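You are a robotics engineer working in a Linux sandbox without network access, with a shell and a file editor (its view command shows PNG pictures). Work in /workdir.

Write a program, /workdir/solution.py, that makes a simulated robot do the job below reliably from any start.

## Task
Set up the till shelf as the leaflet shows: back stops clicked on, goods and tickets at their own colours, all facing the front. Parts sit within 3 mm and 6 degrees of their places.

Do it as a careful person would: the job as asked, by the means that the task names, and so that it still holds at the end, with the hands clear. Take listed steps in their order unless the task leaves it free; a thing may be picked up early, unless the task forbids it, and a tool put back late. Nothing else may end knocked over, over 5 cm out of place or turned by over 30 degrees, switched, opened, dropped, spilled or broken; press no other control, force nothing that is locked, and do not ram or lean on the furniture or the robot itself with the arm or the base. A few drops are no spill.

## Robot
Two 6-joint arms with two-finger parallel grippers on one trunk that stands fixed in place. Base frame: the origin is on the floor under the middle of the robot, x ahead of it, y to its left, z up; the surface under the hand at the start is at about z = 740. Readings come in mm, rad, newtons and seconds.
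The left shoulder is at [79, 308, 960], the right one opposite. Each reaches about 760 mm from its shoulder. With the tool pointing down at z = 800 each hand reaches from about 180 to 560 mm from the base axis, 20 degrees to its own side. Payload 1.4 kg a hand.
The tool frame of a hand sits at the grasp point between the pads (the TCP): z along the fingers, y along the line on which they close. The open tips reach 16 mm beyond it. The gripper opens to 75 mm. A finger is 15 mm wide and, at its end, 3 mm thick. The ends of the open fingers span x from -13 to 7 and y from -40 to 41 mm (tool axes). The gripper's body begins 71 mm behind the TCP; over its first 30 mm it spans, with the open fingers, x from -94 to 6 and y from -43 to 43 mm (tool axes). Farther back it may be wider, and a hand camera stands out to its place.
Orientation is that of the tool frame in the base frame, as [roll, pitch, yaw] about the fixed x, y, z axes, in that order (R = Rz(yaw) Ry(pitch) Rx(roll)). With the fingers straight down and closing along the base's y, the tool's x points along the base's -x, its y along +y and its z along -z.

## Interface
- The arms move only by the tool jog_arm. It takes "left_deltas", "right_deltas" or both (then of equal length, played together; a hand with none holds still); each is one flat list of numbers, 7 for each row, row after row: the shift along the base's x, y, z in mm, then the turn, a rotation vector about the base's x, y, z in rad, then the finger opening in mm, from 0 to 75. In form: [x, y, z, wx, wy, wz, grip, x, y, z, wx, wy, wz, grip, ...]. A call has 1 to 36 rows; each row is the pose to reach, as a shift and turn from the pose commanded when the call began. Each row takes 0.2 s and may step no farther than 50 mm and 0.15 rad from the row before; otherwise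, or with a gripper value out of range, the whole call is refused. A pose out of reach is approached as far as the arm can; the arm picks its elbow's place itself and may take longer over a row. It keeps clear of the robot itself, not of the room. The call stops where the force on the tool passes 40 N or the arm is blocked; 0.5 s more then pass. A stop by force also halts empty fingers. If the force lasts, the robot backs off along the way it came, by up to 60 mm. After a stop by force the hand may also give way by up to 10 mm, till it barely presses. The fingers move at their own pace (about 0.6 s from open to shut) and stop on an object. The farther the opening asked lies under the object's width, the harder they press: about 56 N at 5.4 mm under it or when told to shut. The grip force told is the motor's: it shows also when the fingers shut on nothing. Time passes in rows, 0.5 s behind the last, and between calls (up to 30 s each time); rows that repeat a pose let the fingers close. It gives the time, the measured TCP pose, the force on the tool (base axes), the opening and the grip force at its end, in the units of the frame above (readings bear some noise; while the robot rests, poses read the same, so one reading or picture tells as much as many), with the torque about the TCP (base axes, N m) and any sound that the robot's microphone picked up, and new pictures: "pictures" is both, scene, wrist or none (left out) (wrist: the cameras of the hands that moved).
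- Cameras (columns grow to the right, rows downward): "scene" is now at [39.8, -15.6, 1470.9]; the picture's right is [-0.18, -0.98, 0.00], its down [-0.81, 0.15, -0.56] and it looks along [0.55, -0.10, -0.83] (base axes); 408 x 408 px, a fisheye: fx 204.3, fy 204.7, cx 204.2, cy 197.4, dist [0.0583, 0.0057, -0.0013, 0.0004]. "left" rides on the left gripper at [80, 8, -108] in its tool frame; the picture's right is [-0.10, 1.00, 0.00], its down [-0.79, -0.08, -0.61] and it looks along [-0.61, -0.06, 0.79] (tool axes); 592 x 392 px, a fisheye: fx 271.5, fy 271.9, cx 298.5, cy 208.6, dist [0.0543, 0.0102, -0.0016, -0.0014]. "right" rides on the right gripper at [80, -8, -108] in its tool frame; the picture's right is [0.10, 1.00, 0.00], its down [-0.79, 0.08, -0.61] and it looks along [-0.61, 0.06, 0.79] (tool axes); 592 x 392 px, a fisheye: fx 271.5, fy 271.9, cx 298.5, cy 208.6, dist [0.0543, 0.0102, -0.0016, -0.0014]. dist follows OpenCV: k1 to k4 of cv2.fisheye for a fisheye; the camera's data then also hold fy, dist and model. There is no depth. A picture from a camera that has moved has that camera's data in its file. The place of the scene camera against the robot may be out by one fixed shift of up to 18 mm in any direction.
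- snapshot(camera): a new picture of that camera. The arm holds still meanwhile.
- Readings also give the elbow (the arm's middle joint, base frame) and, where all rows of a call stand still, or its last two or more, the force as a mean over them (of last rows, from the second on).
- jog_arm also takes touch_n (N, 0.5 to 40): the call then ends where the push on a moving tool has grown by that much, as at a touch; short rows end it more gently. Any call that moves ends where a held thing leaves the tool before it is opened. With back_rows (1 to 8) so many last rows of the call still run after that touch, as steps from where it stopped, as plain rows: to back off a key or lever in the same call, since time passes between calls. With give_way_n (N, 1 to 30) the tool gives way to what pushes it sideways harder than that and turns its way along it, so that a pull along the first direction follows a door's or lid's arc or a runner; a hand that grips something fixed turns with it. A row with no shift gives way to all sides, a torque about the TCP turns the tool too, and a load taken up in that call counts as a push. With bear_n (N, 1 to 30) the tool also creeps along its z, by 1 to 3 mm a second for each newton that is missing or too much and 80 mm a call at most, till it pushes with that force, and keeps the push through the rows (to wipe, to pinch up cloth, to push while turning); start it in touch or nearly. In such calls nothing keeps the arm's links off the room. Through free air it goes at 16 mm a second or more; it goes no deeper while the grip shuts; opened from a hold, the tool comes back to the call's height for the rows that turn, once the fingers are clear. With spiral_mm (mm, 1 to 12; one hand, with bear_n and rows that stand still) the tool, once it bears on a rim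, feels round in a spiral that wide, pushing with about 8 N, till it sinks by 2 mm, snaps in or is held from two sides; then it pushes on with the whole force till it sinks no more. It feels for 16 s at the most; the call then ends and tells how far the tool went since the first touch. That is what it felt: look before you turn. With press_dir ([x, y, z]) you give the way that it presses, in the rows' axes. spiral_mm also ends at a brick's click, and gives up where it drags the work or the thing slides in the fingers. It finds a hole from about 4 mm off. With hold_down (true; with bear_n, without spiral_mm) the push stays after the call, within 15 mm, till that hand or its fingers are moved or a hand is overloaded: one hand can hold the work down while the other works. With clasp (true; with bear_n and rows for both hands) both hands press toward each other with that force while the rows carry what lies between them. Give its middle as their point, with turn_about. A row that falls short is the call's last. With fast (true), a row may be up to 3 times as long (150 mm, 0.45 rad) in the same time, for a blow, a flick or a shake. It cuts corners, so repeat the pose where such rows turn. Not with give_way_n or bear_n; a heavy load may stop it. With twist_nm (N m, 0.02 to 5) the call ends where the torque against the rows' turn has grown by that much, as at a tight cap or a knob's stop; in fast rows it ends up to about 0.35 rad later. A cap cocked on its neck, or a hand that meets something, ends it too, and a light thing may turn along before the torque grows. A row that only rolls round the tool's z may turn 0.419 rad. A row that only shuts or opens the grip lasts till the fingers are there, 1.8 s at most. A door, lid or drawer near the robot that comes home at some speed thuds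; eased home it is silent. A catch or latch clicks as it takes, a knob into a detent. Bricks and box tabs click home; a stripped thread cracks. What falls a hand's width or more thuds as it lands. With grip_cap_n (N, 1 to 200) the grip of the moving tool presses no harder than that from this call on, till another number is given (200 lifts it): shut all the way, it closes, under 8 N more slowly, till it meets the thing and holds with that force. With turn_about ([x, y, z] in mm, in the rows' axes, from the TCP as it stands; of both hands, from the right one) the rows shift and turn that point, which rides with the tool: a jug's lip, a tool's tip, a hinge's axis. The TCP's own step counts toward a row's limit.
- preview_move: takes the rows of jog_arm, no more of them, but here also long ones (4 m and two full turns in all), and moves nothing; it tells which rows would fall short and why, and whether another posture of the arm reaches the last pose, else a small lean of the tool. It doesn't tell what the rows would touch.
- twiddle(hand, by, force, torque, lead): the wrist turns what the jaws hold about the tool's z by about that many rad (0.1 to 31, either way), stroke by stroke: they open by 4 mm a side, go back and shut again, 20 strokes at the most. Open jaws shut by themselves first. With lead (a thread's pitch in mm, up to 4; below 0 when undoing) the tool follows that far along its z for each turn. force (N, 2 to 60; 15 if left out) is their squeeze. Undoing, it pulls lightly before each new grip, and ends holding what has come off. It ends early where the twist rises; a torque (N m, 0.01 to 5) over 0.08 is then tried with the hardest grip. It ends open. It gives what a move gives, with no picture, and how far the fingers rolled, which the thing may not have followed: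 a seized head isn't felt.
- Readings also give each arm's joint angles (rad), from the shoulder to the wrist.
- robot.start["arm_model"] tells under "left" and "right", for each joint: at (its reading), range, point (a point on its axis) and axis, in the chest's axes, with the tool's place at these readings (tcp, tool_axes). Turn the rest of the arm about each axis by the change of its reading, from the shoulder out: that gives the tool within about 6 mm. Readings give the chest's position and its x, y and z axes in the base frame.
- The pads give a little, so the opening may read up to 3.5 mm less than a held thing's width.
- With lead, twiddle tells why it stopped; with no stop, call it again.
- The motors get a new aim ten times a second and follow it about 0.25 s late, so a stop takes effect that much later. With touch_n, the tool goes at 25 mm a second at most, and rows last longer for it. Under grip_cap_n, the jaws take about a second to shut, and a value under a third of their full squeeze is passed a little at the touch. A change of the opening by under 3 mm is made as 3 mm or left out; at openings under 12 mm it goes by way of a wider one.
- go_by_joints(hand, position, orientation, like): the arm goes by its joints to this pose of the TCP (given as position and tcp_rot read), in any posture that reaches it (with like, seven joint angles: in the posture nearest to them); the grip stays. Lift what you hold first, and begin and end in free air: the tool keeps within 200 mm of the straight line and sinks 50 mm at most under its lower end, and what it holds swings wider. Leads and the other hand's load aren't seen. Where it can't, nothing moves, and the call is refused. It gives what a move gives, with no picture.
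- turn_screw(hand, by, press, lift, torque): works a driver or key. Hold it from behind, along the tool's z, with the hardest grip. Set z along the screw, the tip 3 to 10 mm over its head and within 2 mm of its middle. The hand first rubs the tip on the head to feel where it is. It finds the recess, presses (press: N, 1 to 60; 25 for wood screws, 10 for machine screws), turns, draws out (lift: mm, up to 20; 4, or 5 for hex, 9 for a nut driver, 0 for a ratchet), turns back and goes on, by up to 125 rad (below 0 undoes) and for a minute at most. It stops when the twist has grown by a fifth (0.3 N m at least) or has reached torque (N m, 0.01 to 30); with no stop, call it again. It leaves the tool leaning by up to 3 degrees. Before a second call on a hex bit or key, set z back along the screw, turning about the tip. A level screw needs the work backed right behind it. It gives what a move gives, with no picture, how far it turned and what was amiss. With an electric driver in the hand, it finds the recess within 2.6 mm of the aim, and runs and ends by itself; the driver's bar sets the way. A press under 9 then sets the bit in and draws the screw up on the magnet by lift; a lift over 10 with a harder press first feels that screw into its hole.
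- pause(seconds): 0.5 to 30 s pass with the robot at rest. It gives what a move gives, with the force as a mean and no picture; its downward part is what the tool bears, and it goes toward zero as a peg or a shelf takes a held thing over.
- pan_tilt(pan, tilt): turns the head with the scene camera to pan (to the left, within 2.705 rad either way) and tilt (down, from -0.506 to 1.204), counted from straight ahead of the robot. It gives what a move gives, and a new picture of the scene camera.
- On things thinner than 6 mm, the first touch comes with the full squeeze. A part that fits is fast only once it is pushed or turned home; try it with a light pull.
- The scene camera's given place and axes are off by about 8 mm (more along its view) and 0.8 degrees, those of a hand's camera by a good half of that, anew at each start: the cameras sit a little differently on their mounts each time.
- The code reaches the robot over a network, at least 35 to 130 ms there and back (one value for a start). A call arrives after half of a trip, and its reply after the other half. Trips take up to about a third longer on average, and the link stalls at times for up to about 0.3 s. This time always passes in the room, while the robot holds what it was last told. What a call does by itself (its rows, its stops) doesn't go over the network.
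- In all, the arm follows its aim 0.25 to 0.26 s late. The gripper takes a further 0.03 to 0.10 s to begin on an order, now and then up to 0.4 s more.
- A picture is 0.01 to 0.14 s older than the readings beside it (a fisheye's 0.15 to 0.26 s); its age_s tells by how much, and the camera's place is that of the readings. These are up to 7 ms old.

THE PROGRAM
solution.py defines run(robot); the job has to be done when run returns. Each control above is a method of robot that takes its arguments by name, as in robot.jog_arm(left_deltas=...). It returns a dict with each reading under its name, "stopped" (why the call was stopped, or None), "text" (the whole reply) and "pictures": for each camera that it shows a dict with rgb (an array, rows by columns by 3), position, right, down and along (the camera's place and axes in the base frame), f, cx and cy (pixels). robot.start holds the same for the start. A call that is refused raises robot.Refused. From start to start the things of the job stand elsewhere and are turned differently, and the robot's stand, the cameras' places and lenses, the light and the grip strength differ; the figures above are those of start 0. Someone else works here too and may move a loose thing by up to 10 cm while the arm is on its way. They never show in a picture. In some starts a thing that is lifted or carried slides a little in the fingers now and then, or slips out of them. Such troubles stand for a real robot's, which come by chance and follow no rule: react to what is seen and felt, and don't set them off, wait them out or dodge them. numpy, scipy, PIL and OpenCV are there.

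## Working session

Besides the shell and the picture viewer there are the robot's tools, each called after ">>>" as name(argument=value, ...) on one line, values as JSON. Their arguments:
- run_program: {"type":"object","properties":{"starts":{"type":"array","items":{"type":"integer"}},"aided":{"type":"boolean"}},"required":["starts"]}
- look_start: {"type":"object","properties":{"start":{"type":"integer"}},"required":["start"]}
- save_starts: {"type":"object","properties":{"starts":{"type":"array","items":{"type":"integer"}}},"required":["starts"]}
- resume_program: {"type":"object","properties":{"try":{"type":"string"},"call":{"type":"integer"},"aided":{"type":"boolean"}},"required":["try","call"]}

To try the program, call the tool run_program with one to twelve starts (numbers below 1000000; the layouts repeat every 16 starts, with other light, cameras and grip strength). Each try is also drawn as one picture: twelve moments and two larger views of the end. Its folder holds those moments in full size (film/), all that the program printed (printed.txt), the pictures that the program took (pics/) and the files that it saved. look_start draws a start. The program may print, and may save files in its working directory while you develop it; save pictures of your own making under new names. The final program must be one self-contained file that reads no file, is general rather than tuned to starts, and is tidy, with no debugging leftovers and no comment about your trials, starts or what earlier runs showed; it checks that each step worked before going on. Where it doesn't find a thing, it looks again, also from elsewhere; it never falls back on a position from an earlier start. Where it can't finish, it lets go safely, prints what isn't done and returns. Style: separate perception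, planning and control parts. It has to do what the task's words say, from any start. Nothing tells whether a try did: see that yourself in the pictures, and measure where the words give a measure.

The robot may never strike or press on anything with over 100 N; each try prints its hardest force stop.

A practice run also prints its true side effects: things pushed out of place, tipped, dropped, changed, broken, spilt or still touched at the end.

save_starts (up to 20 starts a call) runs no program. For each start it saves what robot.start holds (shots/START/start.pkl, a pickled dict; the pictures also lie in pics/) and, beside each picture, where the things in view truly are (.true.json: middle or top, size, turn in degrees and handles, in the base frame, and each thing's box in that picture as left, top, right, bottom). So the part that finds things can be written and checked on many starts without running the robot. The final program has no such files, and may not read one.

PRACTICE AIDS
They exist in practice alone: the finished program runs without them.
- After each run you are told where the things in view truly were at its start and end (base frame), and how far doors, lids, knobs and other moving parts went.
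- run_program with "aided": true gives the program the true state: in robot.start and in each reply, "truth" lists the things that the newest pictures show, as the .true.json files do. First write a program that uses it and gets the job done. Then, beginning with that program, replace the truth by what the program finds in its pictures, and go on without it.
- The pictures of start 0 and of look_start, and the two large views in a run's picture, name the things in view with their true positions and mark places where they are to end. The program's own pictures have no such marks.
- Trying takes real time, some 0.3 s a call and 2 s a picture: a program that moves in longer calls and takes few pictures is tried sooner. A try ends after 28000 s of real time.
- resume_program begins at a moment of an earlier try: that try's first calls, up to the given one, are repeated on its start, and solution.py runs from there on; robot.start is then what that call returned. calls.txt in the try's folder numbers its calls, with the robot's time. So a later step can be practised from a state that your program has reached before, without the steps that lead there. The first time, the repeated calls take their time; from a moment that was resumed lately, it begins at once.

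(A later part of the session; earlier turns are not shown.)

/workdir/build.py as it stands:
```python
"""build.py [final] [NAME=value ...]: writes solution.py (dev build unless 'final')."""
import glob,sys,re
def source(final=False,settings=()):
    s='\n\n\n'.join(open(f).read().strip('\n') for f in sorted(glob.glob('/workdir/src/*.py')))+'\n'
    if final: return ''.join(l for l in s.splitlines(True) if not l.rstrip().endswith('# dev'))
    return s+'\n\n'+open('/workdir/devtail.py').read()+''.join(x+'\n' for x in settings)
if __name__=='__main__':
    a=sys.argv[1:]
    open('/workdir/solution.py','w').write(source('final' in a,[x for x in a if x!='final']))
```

```bash
cd /workdir && wc -l src/*.py devtail.py build.py && cat src/a_geometry.py src/b_models.py src/b_models2.py
```

```text
  173 src/a_geometry.py
   92 src/b_models.py
   81 src/b_models2.py
  173 src/c_vision.py
  229 src/c_vision2.py
  154 src/c_vision3.py
  103 src/d_kinematics.py
  201 src/e_planning.py
  238 src/f_control.py
  234 src/g_job.py
   56 devtail.py
    9 build.py
 1743 total
"""Sets up the till shelf: dividers, back stops, two rows of goods, price tickets.

Units are mm, rad, N and s. A pose is a 4 x 4 matrix. The parts of this file are
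geometry, models of the things, perception, planning, control and the job itself.
"""
import functools
import itertools

import cv2
import numpy as np
from scipy.spatial import ConvexHull
from scipy.spatial.transform import Rotation

DEG = np.pi / 180
UP = np.array([0.0, 0.0, 1.0])


# ======================================================================================
# Geometry
# ======================================================================================

def turn(vector):
    return Rotation.from_rotvec(np.asarray(vector, float)).as_matrix()


def turn_vector(matrix):
    return Rotation.from_matrix(matrix[:3, :3]).as_rotvec()


def pose(position=(0, 0, 0), rotation=None):
    result = np.eye(4)
    result[:3, 3] = position
    if rotation is not None:
        result[:3, :3] = rotation
    return result


def upright(x, y, z, yaw=0.0):
    return pose((x, y, z), turn((0, 0, yaw)))


def inverse(frame):
    return pose(-frame[:3, :3].T @ frame[:3, 3], frame[:3, :3].T)


def apply(frame, points):
    return np.asarray(points, float) @ frame[:3, :3].T + frame[:3, 3]


def shifted(frame, shift):
    return pose(frame[:3, 3] + shift, frame[:3, :3])


def nudged(frame, twist):
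    """The frame shifted by twist[:3] and turned about its origin by twist[3:], in outer axes."""
    return pose(frame[:3, 3] + twist[:3], turn(twist[3:]) @ frame[:3, :3])


def difference(frame, reference):
    """The twist that nudges the reference onto the frame."""
    return np.r_[frame[:3, 3] - reference[:3, 3], turn_vector(frame[:3, :3] @ reference[:3, :3].T)]


def distance_between(frame, reference):
    """The way from one pose to another in mm, where a turn counts as its arc at 300 mm."""
    twist = difference(frame, reference)
    return max(norm(twist[:3]), 300 * norm(twist[3:]))


def yaw_of(frame):
    return np.arctan2(frame[1, 0] - frame[0, 1], frame[0, 0] + frame[1, 1])


def lean_of(frame):
    return np.arccos(np.clip(frame[2, 2], -1, 1))


def norm(vector):
    return float(np.linalg.norm(vector))


def unit(vectors):
    return vectors / np.maximum(np.linalg.norm(vectors, axis=-1, keepdims=True), 1e-12)


class Solid:
    """A convex solid of one colour. Its outline is used for fitting if it is traced."""

    def __init__(self, points, colour, traced=True):
        self.points, self.colour, self.traced = np.asarray(points, float), colour, traced
        hull = ConvexHull(self.points)
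        scaled = hull.equations * [1, 1, 1, 0.02]
        face = np.argmax(np.abs(scaled[:, None] - scaled[None]).max(2) < 1e-4, 1)
        firsts, face = np.unique(face, return_inverse=True)
        self.normals, self.offsets = hull.equations[firsts, :3], hull.equations[firsts, 3]
        self.edges = np.array([(*np.delete(hull.simplices[i], k), face[i], face[j])
                               for i, row in enumerate(hull.neighbors) for k, j in enumerate(row)
                               if face[i] < face[j]])
        self.low, self.high = self.points.min(0), self.points.max(0)


class Model:
    """A rigid thing made of convex solids."""

    def __init__(self, solids):
        self.solids = solids
        self.low = np.array([s.low for s in solids])
        self.high = np.array([s.high for s in solids])
        self.colours = np.array([s.colour for s in solids])
        self.points = np.vstack([s.points for s in solids])
        self.normals = np.vstack([s.normals for s in solids])
        self.offsets = np.concatenate([s.offsets for s in solids])
        first_point = np.cumsum([0] + [len(s.points) for s in solids])
        self.first_face = np.cumsum([0] + [len(s.offsets) for s in solids])
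        self.edges = np.vstack([np.c_[s.edges[:, :2] + first_point[i], s.edges[:, 2:] + self.first_face[i],
                                      np.full(len(s.edges), i)] for i, s in enumerate(solids)])
        self.edges = self.edges[np.array([s.traced for s in solids])[self.edges[:, 4]]]
        self.sharp = np.sum(self.normals[self.edges[:, 2]] * self.normals[self.edges[:, 3]], 1) < np.cos(35 * DEG)
        self.centre = (self.low.min(0) + self.high.max(0)) / 2
        self.radius = np.linalg.norm(self.points - self.centre, axis=1).max()

    def cast(self, origin, rays):
        """For each ray from the origin: how far it runs, and the solid that it meets."""
        depth, solid = np.full(len(rays), np.inf), np.full(len(rays), -1)
        to_centre = self.centre - origin
        near = np.flatnonzero(to_centre @ to_centre - np.maximum(rays @ to_centre, 0) ** 2 < self.radius ** 2)
        if not len(near):
            return depth, solid
        slope = (1 / np.where(np.abs(rays[near]) < 1e-9, 1e-9, rays[near])).astype(np.float32).T[:, None, :]
        a = (self.low - 0.01 - origin).astype(np.float32).T[:, :, None] * slope
        b = (self.high + 0.01 - origin).astype(np.float32).T[:, :, None] * slope
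        boxed = np.maximum(np.minimum(a, b).max(0), 0) < np.maximum(a, b).min(0)
        for i in np.flatnonzero(boxed.any(1)):
            chosen, body = near[boxed[i]], self.solids[i]
            rate = rays[chosen] @ body.normals.T
            reach = -(body.normals @ origin + body.offsets) / np.where(np.abs(rate) < 1e-12, 1e-12, rate)
            entry = np.where(rate < 0, reach, -np.inf).max(1)
            hit = (entry > 0) & (entry < np.where(rate >= 0, reach, np.inf).min(1)) & (entry < depth[chosen])
            depth[chosen[hit]], solid[chosen[hit]] = entry[hit], i
        return depth, solid

    def distance(self, points):
        """How far each point is from the model; below zero inside it."""
        outside = np.maximum(np.maximum(self.low[:, None] - points, points - self.high[:, None]), 0)
        by_planes = np.maximum.reduceat(points @ self.normals.T + self.offsets, self.first_face[:-1], axis=1).T
        by_boxes = np.linalg.norm(outside, axis=2)
        return np.where(by_planes > 0, np.maximum(by_planes, by_boxes), by_planes).min(0)


def skin(model, spacing=7.0):
    """Points along all edges of a model, as balls without a radius."""
    points = np.vstack([np.linspace(a, b, int(norm(b - a) / spacing) + 2)
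                        for solid in model.solids for a, b in solid.points[solid.edges[:, :2]]])
    points = points[np.unique(np.rint(1.5 * points / spacing), axis=0, return_index=True)[1]]
    return np.c_[points, np.zeros(len(points))]


def grid(*axes):
    return np.stack(np.meshgrid(*axes, indexing='ij'), -1).reshape(-1, len(axes))


def block(x, y, z):
    return list(itertools.product(x, y, z))


def ring(half_x, half_y, z, count=28):
    angles = np.arange(count) * 2 * np.pi / count
    return list(np.c_[half_x * np.cos(angles), half_y * np.sin(angles), np.full(count, z)])


def front_arc(half_x, half_y, half_angle, heights, count=11):
    angles = np.linspace(-half_angle, half_angle, count)
    return [(-half_x * np.cos(a), half_y * np.sin(a), z) for z in heights for a in angles]
# ======================================================================================
# Models of the things. Each has its origin under its middle and its front toward -x.
# ======================================================================================

WHITE, DARK, PINK, BLUE, GREEN, ORANGE, WOOD, SLATE, PALE = range(9)
UNKNOWN, MASKED = -1, -2
COLOUR_NAMES = {PINK: 'pink', BLUE: 'blue', GREEN: 'green'}

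DESK_Z = 740.0
FLOOR_Z = 23.8
COMB_X, COMB_TOP_Z = 74.8, 37.7
LIP_X, LIP_TOP_Z = 84.4, 41.9
WALL_Y, WALL_TOP_Z = 103.3, 68.8
POCKET_X, POCKET_FLOOR_Z, POCKET_TOP_Z = -92.3, 8.0, 19.9
PEG_HEIGHT = 10.0
LANE_Y = {PINK: 76.9, BLUE: 7.0, GREEN: -69.9}
PEG_X = {PINK: 41.8, BLUE: 13.8, GREEN: 17.7}
DIVIDER_Y = (49.0, -35.0)
RACK_Z = 8.0
DIVIDER_RACK_Y = (157.0, 203.0)
TICKET_RACK_X, TICKET_RACK_Y = (-75.0, -15.0, 45.0), 275.0
STOP_FRONT_X, STOP_SOCKET_X = -11.5, 1.3


def shelf_model():
    solids = [Solid(block((-86.7, 86.7), (-106.6, 106.6), (2.3, FLOOR_Z)), WHITE),
              Solid(block((-97.9, -86.7), (-106.6, 106.6), (2.3, POCKET_FLOOR_Z)), ORANGE)]
    for side in (-1, 1):
        comb = (side * COMB_X, side * LIP_X)
        solids += [Solid(block((-86.7, 86.7), (side * WALL_Y, side * 106.6), (FLOOR_Z, WALL_TOP_Z)), WHITE),
                   Solid(block((side * LIP_X, side * 86.7), (-WALL_Y, WALL_Y), (FLOOR_Z, LIP_TOP_Z)), WHITE)]
        solids += [Solid(block(comb, (y - 5.15, y + 5.15), (FLOOR_Z, 33.5))
                         + block(comb, (y - 3.4, y + 3.4), (COMB_TOP_Z,)), WHITE) for y in 14.0 * np.arange(-7, 8)]
    for colour, stripe in ((PINK, (49.5, 102.3)), (BLUE, (-33.2, 46.9)), (GREEN, (-102.3, -35.8))):
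        x, y = PEG_X[colour], LANE_Y[colour]
        solids += [Solid(block((-COMB_X, COMB_X), stripe, (FLOOR_Z - 1, FLOOR_Z + 0.1)), colour),
                   Solid(block((x - 6, x + 6), (y - 6, y + 6), (FLOOR_Z, FLOOR_Z + PEG_HEIGHT)), SLATE)]
        for side in (-1, 1):
            outer, length = POCKET_X + side * 5.6, (y - 28, y + 28)
            solids += [Solid(block((outer, POCKET_X + side * 2.0), length, (POCKET_FLOOR_Z, 15.3))
                             + block((outer, POCKET_X + side * 3.5), length, (POCKET_TOP_Z,)), ORANGE),
                       Solid(block((POCKET_X - 3.5, POCKET_X + 3.5), (y + side * 25.4, y + side * 28),
                                   (POCKET_FLOOR_Z, POCKET_TOP_Z - 0.05)), ORANGE)]
    return Model(solids)


def racks_model():
    """The two wooden racks beside the shelf, in the shelf's frame."""
    shapes = [block((-95, 95), (141, 219), (0, RACK_Z)), block((-95, 58), (242, 308), (0, RACK_Z))]
    shapes += [block((-89.5, 89.5), (y - 7, y + 7), (RACK_Z, 28)) for y in DIVIDER_RACK_Y]
    shapes += [block((x - 7, x + 7), (244, 306), (RACK_Z, 21)) for x in TICKET_RACK_X]
    return Model([Solid(shape, WOOD, traced=False) for shape in shapes])


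def ticket_model(colour):
    return Model([Solid(block((-1.5, 1.5), (-24, 24), (0, 42)), colour),
                  Solid(block((-1.6, 0), (-21.5, 21.5), (12.8, 29.2)), PALE)])


def bottle_model(colour, body, neck, cap, label):
    """Body and neck are (half depth, half width, top), the cap (radius, top), the label its two heights."""
    return Model([Solid(ring(*body[:2], 0) + ring(*body) + ring(*neck), colour),
                  Solid(ring(cap[0], cap[0], neck[2]) + ring(cap[0], *cap), PALE),
                  Solid(front_arc(body[0] + 0.3, body[1] + 0.3, 55.2 * DEG, label), PALE)])


def finger_shapes(opening, padding=0.0):
    """The two fingers in the tool's frame, each as a tip and a root."""
    shapes = []
    for side in (-1, 1):
        tip, kink, root = (block((x0 - padding, x1 + padding),
                                 (side * (opening / 2 - padding), side * (opening / 2 + thick + padding)), (z,))
                           for x0, x1, thick, z in ((-5.4, 6.8, 2.74, 16 + padding), (-25.5, 6.8, 7.43, -10.8),
                                                    (-56.7, 7.3, 26.6, -58)))
        root[1] = (root[1][0], side * (opening / 2 + 12 + padding), -58)
        shapes += [tip + kink, kink + root]
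    return shapes


SHELF, RACKS = shelf_model(), racks_model()
DIVIDER = Model([Solid(block((-83, 83), (-1.5, 1.5), (0, 28.5)) + block((-65.3, 65.3), (-1.5, 1.5), (55,)), SLATE)])
BACK_STOP = Model([Solid(block((STOP_FRONT_X, -8.6), (-19.9, 19.9), (0, 68)), ORANGE),
                   Solid(block((-8.6, 11.2), (-10, 10), (0, 29.7)), ORANGE),
                   Solid(block((-8.6, 10.6), (-1.3, 1.3), (29.7,)) + block((-8.6,), (-1.3, 1.3), (51.4,)), ORANGE)])
GOODS = {
    PINK: bottle_model(PINK, (24.9, 24.9, 82.3), (13.9, 13.9, 98.2), (14.05, 121.5), (17.5, 68.2)),
    BLUE: Model([Solid(block((-17.9, 17.9), (-38.4, 38.4), (0, 91.6)), BLUE),
                 Solid(block((16.3, 17.9), (-24.9, 24.9), (91.6, 117.7)), BLUE),
                 Solid(block((-18, -17), (-31, 31), (18.1, 64.4)), PALE)]),
    GREEN: bottle_model(GREEN, (18.6, 31.1, 85.9), (11.7, 15.6, 102.3), (11.95, 125.5), (15.3, 72.1)),
}
TICKETS = {colour: ticket_model(colour) for colour in LANE_Y}
# ======================================================================================
# The leaflet: what goes where, in which order, and how each part is handled
# ======================================================================================

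class Kind:
    """A kind of part. The fingers close along its y, with a point of their pads at the point where it is held."""

    def __init__(self, name, model, hold, width, opening, release, weight=0.0, yaws=(0,), tilts=(10, 71),
                 pad=(0.7, 0, 8)):
        self.name, self.model, self.skin = name, model, skin(model)
        self.hold, self.pad = np.array(hold, float), np.array(pad, float)
        self.width, self.opening, self.release = width, opening, release
        self.weight, self.yaws, self.tilts = weight, np.array(yaws) * DEG, np.arange(*tilts, 5) * DEG


CAP_YAWS = (0, -12, 12, -24, 24, -36, 36)
DIVIDER_KIND = Kind('divider', DIVIDER, (-22, 0, 41), 3.0, 26, 18, 0.25)
STOP_KIND = Kind('back stop', BACK_STOP, (-10, 0, 62), 39.8, 62, 44, 0.15)
GOODS_KINDS = {
    BLUE: Kind('blue box', GOODS[BLUE], (17.1, 0, 108), 49.8, 72, 62, 0.3),
    GREEN: Kind('green bottle', GOODS[GREEN], (0, 0, 115), 23.9, 54, 40, 1.0, CAP_YAWS),
    PINK: Kind('pink bottle', GOODS[PINK], (0, 0, 111), 28.1, 58, 44, 1.0, CAP_YAWS),
}
TICKET_KINDS = {colour: Kind(COLOUR_NAMES[colour] + ' ticket', TICKETS[colour], (3.5, 0, 28), 48.0, 64, 54,
                             tilts=(38, 54), pad=(-5.4, 0, 16)) for colour in (BLUE, GREEN, PINK)}


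class Gate:
    """A narrow spot on a part's way down: its offset from the place, and the leeway in x, y, roll, pitch and yaw."""

    def __init__(self, offset, leeway):
        self.offset, self.leeway = np.array(offset, float), np.array(leeway) * [1, 1, DEG, DEG, DEG]


class Goal:
    """A place for a part, with the offset from which it is lowered through its gates and the push that seats it."""

    def __init__(self, name, kind, place, hover, gates, push=3.0, clicks=False):
        self.name, self.kind, self.place, self.hover = name, kind, place, np.array(hover, float)
        self.gates, self.push, self.clicks = gates, push, clicks
        self.part = None

    def at(self, offset):
        return self.place @ pose(offset)


def goods_goal(shelf, colour, row):
    """Two goods share the room between the back stop and the comb evenly."""
    kind, depth = GOODS_KINDS[colour], 2 * GOODS[colour].high[0, 0]
    back = PEG_X[colour] - STOP_SOCKET_X + STOP_FRONT_X
    gap = (back + COMB_X - 2 * depth) / 3
    x = back - gap - depth / 2 - (row == 'front') * (gap + depth)
    outward = {PINK: 1, BLUE: 0, GREEN: -1}[colour]
    gates = [Gate((-5, 2 * outward, 55), (2.5, 1.5 if outward else 0.9, 1.2, 2, 2.5 if outward else 1.5))]
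    if outward:
        gates.append(Gate((-4, -0.7 * outward, WALL_TOP_Z - FLOOR_Z), (2.5, 0.8, 1.2, 2, 2.5)))
    if row == 'front':
        gates.append(Gate((0.7, 0, COMB_TOP_Z - FLOOR_Z), (1.0, 2, 1.5, 1, 2.5)))
    gates.append(Gate((0, 0, 0), (0.9, 1.5, 1.5, 1, 2.5)))
    return Goal(f'{row} {kind.name}', kind, shelf @ pose((x, LANE_Y[colour], FLOOR_Z)), (-16, 7 * outward, 76), gates)


def leaflet(shelf):
    """The goals in the order of the leaflet's steps."""
    goals = [Goal(f'{side} divider', DIVIDER_KIND, shelf @ pose((0, y, FLOOR_Z)), (0, 0, 34),
                  [Gate((0, 0, LIP_TOP_Z - FLOOR_Z), (0.7, 0.8, 1.8, 1.6, 0.5))], 4.0)
             for side, y in (('right', DIVIDER_Y[1]), ('left', DIVIDER_Y[0]))]
    goals += [Goal(f'back stop of the {COLOUR_NAMES[colour]} lane', STOP_KIND,
                   shelf @ pose((PEG_X[colour] - STOP_SOCKET_X, LANE_Y[colour], FLOOR_Z)), (0, 0, 68),
                   [Gate((0, 0, PEG_HEIGHT), (0.6, 0.6, 1.2, 1.2, 1.5))], clicks=True)
              for colour in (GREEN, BLUE, PINK)]
    goals += [goods_goal(shelf, colour, row) for row in ('rear', 'front') for colour in GOODS_KINDS]
    goals += [Goal(kind.name, kind, shelf @ pose((POCKET_X, LANE_Y[colour], POCKET_FLOOR_Z)), (-8, 0, 28),
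                   [Gate((0, 0, POCKET_TOP_Z - POCKET_FLOOR_Z), (0.8, 0.7, 1.2, 2, 1.2))], 2.0)
              for colour, kind in TICKET_KINDS.items()]
    return goals


def resting_goal(kind, x, y, yaw):
    """A spot on the desk where a part is set down to be taken anew."""
    return Goal('desk', kind, upright(x, y, DESK_Z, yaw), (0, 0, 22), [Gate((0, 0, 0), (6, 6, 1.2, 1.2, 6))], 2.0)
```

```bash
cd /workdir && cat src/f_control.py src/g_job.py
```

```text
# ======================================================================================
# Control: soft joints with friction
# ======================================================================================

STIFFNESS = np.array([80.0, 80.0, 80.0, 10.0, 10.0, 10.0]) * 1000
# By how much a joint's aim leads it: to bear the arm, at rest, and on top of that while it slides.
SAG = np.array([0.0, -3.8, -3.0, -1.2, 0.0, 0.0]) / 1000
REST_LEAD = SAG + np.array([2.0, 0.0, 0.0, 0.0, 4.0, 4.0]) / 1000
FRICTION = np.array([7.0, 1.6, 9.8, 12.3, 14.0, 13.0]) / 1000
FRICTION_BY_LEVER = np.array([0.0, 0.051, 0.022, 0.045, 0.0, 0.0]) / 1000
# A pulse of two rows moves a joint once its lead is so many times the friction.
PULSE_THRESHOLD = np.array([1.7, 1.41, 1.28, 1.14, 1.17, 1.12])
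PULSE_GAIN = np.array([0.6, 1.1, 1.05, 0.78, 0.62, 0.61])
PULSE_SCATTER = np.array([2.2, 6.5, 5.0, 3.0, 1.6, 1.7]) / 1000
KICK, LIGHT_TOUCH = 0.018, 1.0
JOINTS = np.arange(6)
JOINT_SETS = [list(chosen) for size in range(1, 7) for chosen in itertools.combinations(JOINTS, size)]
# Paces in mm for each row.
TRAVEL_PACE, NEAR_PACE, CREEP_PACE, PACE_CHANGE = 42.0, 16.0, 3.0, 11.0


class Setback(Exception):
    """A step did not work."""


def rows_along(arm, joints, paces):
    """Joint angles for each row along a line through these, speeding up and slowing down gently."""
    tools = [arm.tool(angles) for angles in joints]
    lengths = np.maximum([distance_between(a, b) for a, b in zip(tools, tools[1:])],
                         np.maximum(200 * np.abs(np.diff(joints, axis=0)).max(1), 1e-3))
    marks = np.r_[0, np.cumsum(lengths)]
    gone = np.linspace(0, marks[-1], int(marks[-1] / 2) + 3)
    limit = np.array(paces, float)[np.clip(np.searchsorted(marks, gone) - 1, 0, len(paces) - 1)]
    headings = unit(np.diff(np.array(tools)[:, :3, 3], axis=0))
    straightness = np.r_[-1, np.sum(headings[1:] * headings[:-1], 1), -1]
    for mark, share in zip(marks, (0.5 + straightness / 2) ** 2):
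        corner = np.argmin(np.abs(gone - mark))
        limit[corner] = min(limit[corner], CREEP_PACE + share * TRAVEL_PACE)
    limit = np.sqrt((limit ** 2 + 2 * PACE_CHANGE * np.abs(gone[:, None] - gone)).min(1))
    times = np.r_[0, np.cumsum(2 * np.diff(gone) / (limit[1:] + limit[:-1]))]
    gone = np.interp(np.linspace(0, times[-1], int(np.ceil(times[-1])) + 1), times, gone)
    return np.array([np.interp(gone, marks, column) for column in np.transpose(joints)]).T


class Arm:
    """Moves one arm by aims for its joints that make up for their friction and for the load."""

    def __init__(self, robot, side):
        self.robot, self.side = robot, side
        picture = Picture(robot.start['pictures'][side])
        self.model = ArmModel(side, measure_mount(picture, side, robot.start[side + '_opening']))
        self.sliding_trim, self.pulse_trim = np.zeros((2, 6)), np.zeros((2, 6))
        self.joints = self.command = self.load = self.grip = None
        self.asked_opening, self.weight, self.parked = 75.0, 0.0, False
        self._read(robot.start)

    def _read(self, reply):
        sign = SIGN[self.side]
        self.read_tool = pose(reply[self.side + '_position'],
                              Rotation.from_euler('xyz', reply[self.side + '_tcp_rot']).as_matrix())
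        angles = np.delete(reply[self.side + '_joint angles'], 2) - [0, 0, 0, 0, np.pi / 2, 0]
        joints = (angles * [-sign, 1, 1, 1, sign, -sign] + joints_for(self.side, self.read_tool, np.inf)[0]) / 2
        if self.joints is not None:
            self.model.wander(joints - self.joints)
        self.joints, self.opening, self.text = joints, reply[self.side + '_opening'], reply['text']
        if self.load:
            self.load.place = self.tool() @ self.grip

    def tool(self):
        return self.model.tool(self.joints)

    def balls(self):
        return loaded_balls(self.load.kind, self.grip) if self.load else hand_balls(round(self.asked_opening))

    def picture(self):
        return Picture(self.robot.snapshot(camera=self.side)['pictures'][self.side])

    def jump(self, joints):
        """Lets the robot take the arm to a posture through free air."""
        tool, sign = tool_at(self.side, joints), SIGN[self.side]
        like = np.insert(joints * [-sign, 1, 1, 1, sign, -sign] + [0, 0, 0, 0, np.pi / 2, 0], 2, 0)
        self._read(self.robot.go_by_joints(hand=self.side, position=tool[:3, 3].tolist(), like=like.tolist(),
                                           orientation=Rotation.from_matrix(tool[:3, :3]).as_euler('xyz').tolist()))
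        self.command = tool

    def _send(self, aims, **options):
        self.parked = False
        for first in range(0, len(aims), 36):
            tools = [tool_at(self.side, aim) for aim in aims[first:first + 36]]
            rows = [[*difference(tool, self.command), self.asked_opening] for tool in tools]
            steps = np.diff(np.vstack([np.zeros(7), rows]), axis=0)
            if np.linalg.norm(steps[:, :3], axis=1).max() > 49 or np.linalg.norm(steps[:, 3:6], axis=1).max() > 0.147:
                options['fast'] = True
            reply = self.robot.jog_arm(**{self.side + '_deltas': np.ravel(rows).tolist()}, **options)
            self._read(reply)
            self.command = self.read_tool if reply['stopped'] or 'now the measured' in self.text else tools[-1]
            log('send', self, aims, reply)  # dev
            if reply['stopped']:
                raise Setback(f'the {self.side} arm was stopped: {reply["stopped"]}')

    def _bearing(self, joints, upward):
        """The lead that gives an upward force at the held part."""
        if not upward:
            return np.zeros(6)
        point = apply(self.model.tool(joints) @ self.grip, self.load.model.centre)
        return upward * self.model.rates(joints, point)[2] / STIFFNESS

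    def _friction(self, joints):
        """The lead that each joint's friction takes up. It grows with the hand's lever about the joint."""
        tool, points, axes = linkage(self.side, joints)
        return FRICTION + FRICTION_BY_LEVER * np.abs(np.cross(axes, (tool[:3, 3] + points[5]) / 2 - points)[:, 2])

    def _sliding(self, joints, heading):
        """The aim that keeps the joints sliding, each in its heading of -1, 0 or 1, through this posture."""
        lead = SAG + heading * self._friction(joints) + self.sliding_trim[(heading > 0).astype(int), JOINTS]
        return joints + np.where(heading == 0, REST_LEAD, lead) + self._bearing(joints, self.weight)

    def _rest(self, joints):
        return self._sliding(joints, np.zeros(6))

    def follow(self, vias, paces):
        """Goes along straight lines in joint space through the vias."""
        joints = rows_along(self.model, [self.joints] + list(vias), paces)
        aims, heading, held = [], np.zeros(6, int), joints[0]
        for index in range(1, len(joints)):
            ahead = joints[min(index + 1, len(joints) - 1)] - held
            moving = np.abs(ahead) > 0.003
            heading = np.where(moving, np.sign(ahead), heading).astype(int)
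            held = np.where(moving, joints[index], held)
            aims.append(self._sliding(joints[index], heading))
        self._send(aims + [aims[-1], self._rest(joints[-1])])
        log('follow', self, joints, heading)  # dev
        slid = np.abs(joints[-1] - joints[max(len(joints) - 5, 0)]) > 0.015
        return np.where(slid, heading, 0), joints[-1] - self.joints

    def travel(self, vias):
        """Goes through free air, and learns from how far the joints fell short."""
        heading, short = self.follow(vias, [TRAVEL_PACE] * len(vias))
        self.sliding_trim[(heading > 0).astype(int), JOINTS] += 0.15 * np.clip(short, -0.015, 0.015) * (heading != 0)

    def slide(self, tools, pace=NEAR_PACE):
        """Moves the tool along straight lines through these poses."""
        vias, start = [], self.tool()
        for end in tools:
            shares = np.linspace(0, 1, int(distance_between(end, start) / 12) + 2)[1:]
            vias += [self.model.exactly(nudged(start, share * difference(end, start))) for share in shares]
            start = end
        self.follow(vias, [pace] * len(vias))

    def pulse(self, change, learn=True):
        """Moves joints by small angles with a short push, which their friction makes stick."""
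        before, way = self.joints, (change > 0).astype(int)
        lead = SAG + np.sign(change) * PULSE_THRESHOLD * self._friction(before) + self.pulse_trim[way, JOINTS]
        lead = np.where(change == 0, REST_LEAD, lead + change / PULSE_GAIN)
        aim = before + lead + self._bearing(before, self.weight)
        self._send([aim, aim, self._rest(before + change)], fast=True)
        log('pulse', self, change, self.joints - before, lead)  # dev
        if learn:
            short = np.clip((before + change - self.joints) / PULSE_GAIN, -0.01, 0.01)
            self.pulse_trim[way, JOINTS] += 0.3 * short * (change != 0)

    def miss(self, target, point, weights):
        """The weighted twist that is left to bring the tool to the target, at a point that rides with it."""
        twist = difference(target @ pose(point), self.tool() @ pose(point))
        return weights @ twist

    def settle(self, target, point, weights, tries=6, learn=True):
        """Pulses the joints that help most till the weighted miss is under one. Tells whether anything moved."""
        for attempt in range(tries):
            miss = self.miss(target, point, weights)
            log('settle', self, miss)  # dev
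            if np.abs(miss).max() < 1:
                return attempt > 0
            rates = weights @ self.model.rates(self.joints, apply(self.tool(), point))
            sway, options = np.sum(rates ** 2, 0), []
            for chosen in JOINT_SETS:
                columns, change = rates[:, chosen], np.zeros(6)
                change[chosen] = np.linalg.solve(columns.T @ columns + np.diag(0.04 * sway[chosen]), columns.T @ miss)
                scatter = sway[chosen] @ (PULSE_SCATTER[chosen] ** 2 + 0.04 * change[chosen] ** 2)
                options.append((np.sum((miss - rates @ change) ** 2) + 0.5 * scatter, change))
            self.pulse(min(options, key=lambda option: option[0])[1], learn)
        return True

    def plunge_way(self, point):
        """The shift of a point for each mm that the shoulder alone lowers it."""
        rates = self.model.rates(self.joints, point)[:3, 1]
        return rates / -rates[2]

    def plunge(self, point, depth):
        """Lowers a point by the shoulder alone, so that it goes a known way."""
        shoulder_only = np.eye(6)[1] * np.sign(depth)
        end = self.joints + shoulder_only * abs(depth / self.model.rates(self.joints, point)[2, 1])
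        aim = self._sliding(end, shoulder_only)
        before = self.joints  # dev
        self._send([aim + KICK * shoulder_only, aim, aim], fast=True)
        log('pulse', self, end - before, self.joints - before, aim - before)  # dev

    def press(self, force):
        """Pushes the held part straight down on what it rests on, then eases off to a light touch."""
        self.weight = 0.0
        pushes = list(np.linspace(0, force, int(force / 5) + 2)[1:])
        leads = [self._bearing(self.joints, -push) for push in pushes + [force] + pushes[-2::-2] + [LIGHT_TOUCH]]
        friction = self._friction(self.joints)
        aims = [self.joints + SAG + lead + np.clip(lead, -friction, friction) for lead in leads]
        self._send(aims[:-1] + [self.joints + SAG + leads[-1]])
        return 'click' in self.text

    def relax(self):
        self._send([self._rest(self.joints)])

    def set_opening(self, opening, **options):
        """Moves the fingers while the arm stays where it is."""
        self.asked_opening = float(opening)
        rows = [0, 0, 0, 0, 0, 0, self.asked_opening]
        reply = self.robot.jog_arm(**{self.side + '_deltas': rows}, **options)
        self._read(reply)
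        log('grip', self, reply)  # dev

    def take(self, part):
        """Closes the fingers on a part, and tells whether they hold it."""
        self.set_opening(0)
        if not part.kind.width - 4.5 < self.opening < part.kind.width + 2 or self.opening < 0.4:
            return False
        hold = inverse(self.tool()) @ part.place @ pose(part.kind.hold)
        hold[1, 3] = 0
        across = hold[:3, 1] if len(part.kind.yaws) == 1 else unit(np.cross(hold[:3, 2], np.cross([0, 1, 0], hold[:3, 2])))
        hold[:3, :3] = turn(np.cross(across, [0, 1, 0])) @ hold[:3, :3]
        self.load, self.grip, self.weight = part, hold @ pose(-part.kind.hold), part.kind.weight
        self.held_opening = self.opening
        return True

    def holds(self):
        return self.load is not None and self.opening > max(self.held_opening - 2, 0.4)

    def let_go(self, opening):
        self.weight = 0.0
        self.load = None
        self.set_opening(opening)
# ======================================================================================
# The job
# ======================================================================================

GATE_HOVER, GATE_DEPTH = 5.0, 4.5
HEAD_POSES = ((0.2, 0.95), (0.55, 0.95), (-0.25, 0.95))


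def weighting(axes, leeway, way=None):
    """Weighs a twist by the leeway in a part's axes. With a way down, the miss counts where that way ends."""
    weights = np.kron(np.eye(2), axes[:3, :3].T)
    if way is not None:
        weights[:2, 2] += weights[:2, :3] @ (way + UP)
    return weights / np.reshape(leeway, (6, 1))


def offset_from(goal, part):
    """How far a part is off its goal, in the goal's axes."""
    return difference(inverse(goal.place) @ part.place, pose())


class Job:
    def __init__(self, robot):
        self.robot = robot
        self.arms = {side: Arm(robot, side) for side in SIGN}
        self.bench, self.goals = None, []

    # ---- getting about

    def room(self, arm):
        return Room([thing for thing in self.bench.things if thing is not arm.load], arm.model)

    def go(self, arm, joints):
        for other in self.arms.values():
            if other is not arm:
                self.park(other)
        self.route(arm, joints)

    def route(self, arm, joints):
        vias = plan_route(arm.model, self.room(arm), arm.joints, joints, arm.balls())
        log('route', arm, vias)  # dev
        if vias is None:
            raise Setback('there is no clear route')
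        arm.travel(vias)

    def park(self, arm):
        if not arm.parked:
            self.route(arm, PARKED[arm.side])
            arm.parked = True

    # ---- looking

    def look(self, arm, focus=None):
        return self.bench.look(arm, arm.picture(), focus)

    def scene_picture(self, pan, tilt):
        self.robot.pan_tilt(pan=pan, tilt=tilt)
        self.robot.pause(seconds=0.5)
        return Picture(self.robot.snapshot(camera='scene')['pictures']['scene'])

    def survey(self):
        for head in HEAD_POSES:
            picture = self.scene_picture(*head)
            if self.bench is None:
                place, score = find_shelf(picture)
                if score < 0.45:
                    continue
                self.bench = Bench(picture, place)
                self.goals = leaflet(self.bench.shelf.place)
            self.bench.search(self.bench.scene_view(picture), self.bench.missing(self.goals))
            if not self.bench.missing(self.goals):
                break
        log('survey', self)  # dev

    def calibrate(self, arm):
        for swing in (0.0, 0.2, -0.2):
            self.go(arm, vantage(arm.model, self.bench.shelf.place[:3, 3], swing=swing))
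            self.look(arm)
            if arm.model.calibrated:
                return
        raise Setback(f'the {arm.side} camera does not find the shelf')

    # ---- taking a part

    def plan(self, goal, favourite):
        placed = [other.part for other in self.goals]
        models = [arm.model for arm in self.arms.values()]
        transfer = cheapest(plan_transfer(models, self.bench.things, part, goal, favourite)
                            for part in self.bench.parts if part.kind is goal.kind and part not in placed)
        if transfer is None:
            raise Setback(f'no {goal.kind.name} can be brought there')
        log('plan', transfer)  # dev
        return transfer

    def approach(self, goal):
        """Brings a hand close to a part for the goal, with the part in sight."""
        seen = None
        for _ in range(6):
            busy = [arm.model for arm in self.arms.values() if not arm.parked]
            transfer = self.plan(goal, busy[0] if busy else None)
            arm = self.arms[transfer.arm.side]
            if not arm.model.calibrated:
                self.calibrate(arm)
                continue
            if seen is transfer.part and distance_between(arm.tool(), transfer.standoff) < 45:
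                return arm, transfer
            arm.asked_opening = goal.kind.opening
            self.go(arm, arm.model.reach(transfer.standoff)[0])
            seen = transfer.part if self.look(arm, transfer.part).shows(transfer.part) else None
            if seen is None:
                self.bench.forget(transfer.part)
                raise Setback(f'the {goal.kind.name} is not where it was')
        raise Setback(f'the {goal.kind.name} cannot be approached')

    def pick(self, arm, transfer):
        part = transfer.part
        weights = weighting(part.place, (2, 2, 2, 2 * DEG, 5 * DEG, 2 * DEG))
        arm.slide([transfer.standoff] * (distance_between(arm.tool(), transfer.standoff) > 15)
                  + [part.place @ transfer.grasp])
        self.look(arm, part)
        if distance_between(arm.tool(), part.place @ transfer.grasp) > 35:
            raise Setback(f'the {part.name} has been moved')
        arm.settle(part.place @ transfer.grasp, (0, 0, 0), weights, 4)
        if not arm.take(part):
            raise Setback(f'the fingers missed the {part.name}')
        part.spread = SPREAD_FRESH
        arm.slide([shifted(arm.tool(), LIFT * UP)])

    # ---- setting a part down

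    def line_up(self, arm, goal, gate):
        """Brings the held part to where a plunge takes it through the gate."""
        passage = goal.at(gate.offset)
        way = arm.plunge_way(passage[:3, 3])
        weights = weighting(passage, np.insert(gate.leeway, 2, 3.0), way)
        for attempt in range(4):
            tool = shifted(passage, -GATE_HOVER * way) @ inverse(arm.grip)
            if distance_between(arm.tool(), tool) > 14 and attempt == 0:
                arm.slide([tool])
            if not arm.settle(tool, arm.grip[:3, 3], weights) and attempt > 0:
                return
            self.look(arm)

    def pass_gate(self, arm, goal, gate):
        part, height = arm.load, gate.offset[2]
        for _ in range(5):
            self.line_up(arm, goal, gate)
            arm.plunge(part.place[:3, 3], offset_from(goal, part)[2] - height + GATE_DEPTH)
            log('offset', 'plunged', goal, part)  # dev
            self.look(arm)
            log('offset', 'seen', goal, part)  # dev
            if offset_from(goal, part)[2] < (height - 1.5 if height else 1.2):
                return
        raise Setback(f'the {part.name} does not go in')

    def seat(self, arm, goal):
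        part = arm.load
        if offset_from(goal, part)[2] > 1.5:
            arm.slide([goal.at((0, 0, -0.5)) @ inverse(arm.grip)], 6)
            log('offset', 'lowered', goal, part)  # dev
        if goal.clicks:
            for force in (10, 16, 22):
                arm.press(force)
                self.look(arm)  # dev
                log('offset', f'pressed {force}', goal, part)  # dev
                arm.plunge(part.place[:3, 3], -8)  # dev
                self.look(arm)  # dev
                log('offset', 'pulled', goal, part)  # dev
                if offset_from(goal, part)[2] > 3: arm.plunge(part.place[:3, 3], offset_from(goal, part)[2] + 2)  # dev
        arm.press(goal.push)
        self.look(arm)
        log('offset', 'seated', goal, part)  # dev

    def withdraw(self, arm):
        """Takes the open hand straight away from what is between its fingers."""
        _, away = way_out(arm.model, self.room(arm), arm.tool(), round(arm.asked_opening))
        arm.slide([shifted(arm.tool(), STANDOFF * unit(UP - arm.tool()[:3, 2])) if away is None else away])

    def put(self, arm, goal):
        part = arm.load
        self.go(arm, arm.model.reach(goal.at(goal.hover) @ inverse(arm.grip))[0])
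        self.look(arm)
        for gate in goal.gates:
            self.pass_gate(arm, goal, gate)
        self.seat(arm, goal)
        arm.let_go(part.kind.release)
        part.spread = SPREAD_FRESH
        self.withdraw(arm)
        self.look(arm, part)
        log('offset', 'left', goal, part)  # dev
        part.spread = SPREAD_STANDING if goal not in self.goals else SPREAD_SLOTTED
        goal.part = part

    # ---- the whole

    def recover(self):
        for arm in self.arms.values():
            if arm.holds():
                raise RuntimeError('holds')
            if arm.load:
                self.bench.forget(arm.load)
                arm.let_go(arm.load.kind.opening)
            if not arm.parked:
                self.withdraw(arm)
                self.park(arm)
        self.survey()

    def fill(self, goal):
        for _ in range(2):
            try:
                while goal.part is None:
                    arm, transfer = self.approach(goal)
                    self.pick(arm, transfer)
                    self.put(arm, transfer.goal)
                return
            except Setback as setback:
                log('SETBACK', setback)  # dev
                print(f'{goal.name}: {setback}')
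                self.recover()

    def do(self):
        for arm in self.arms.values():
            arm.jump(PARKED[arm.side])
            arm.parked = True
        self.survey()
        for goal in self.goals:
            if skipped(goal): continue  # dev
            self.fill(goal)
        for arm in self.arms.values():
            self.park(arm)


def run(robot):
    Job(robot).do()
```

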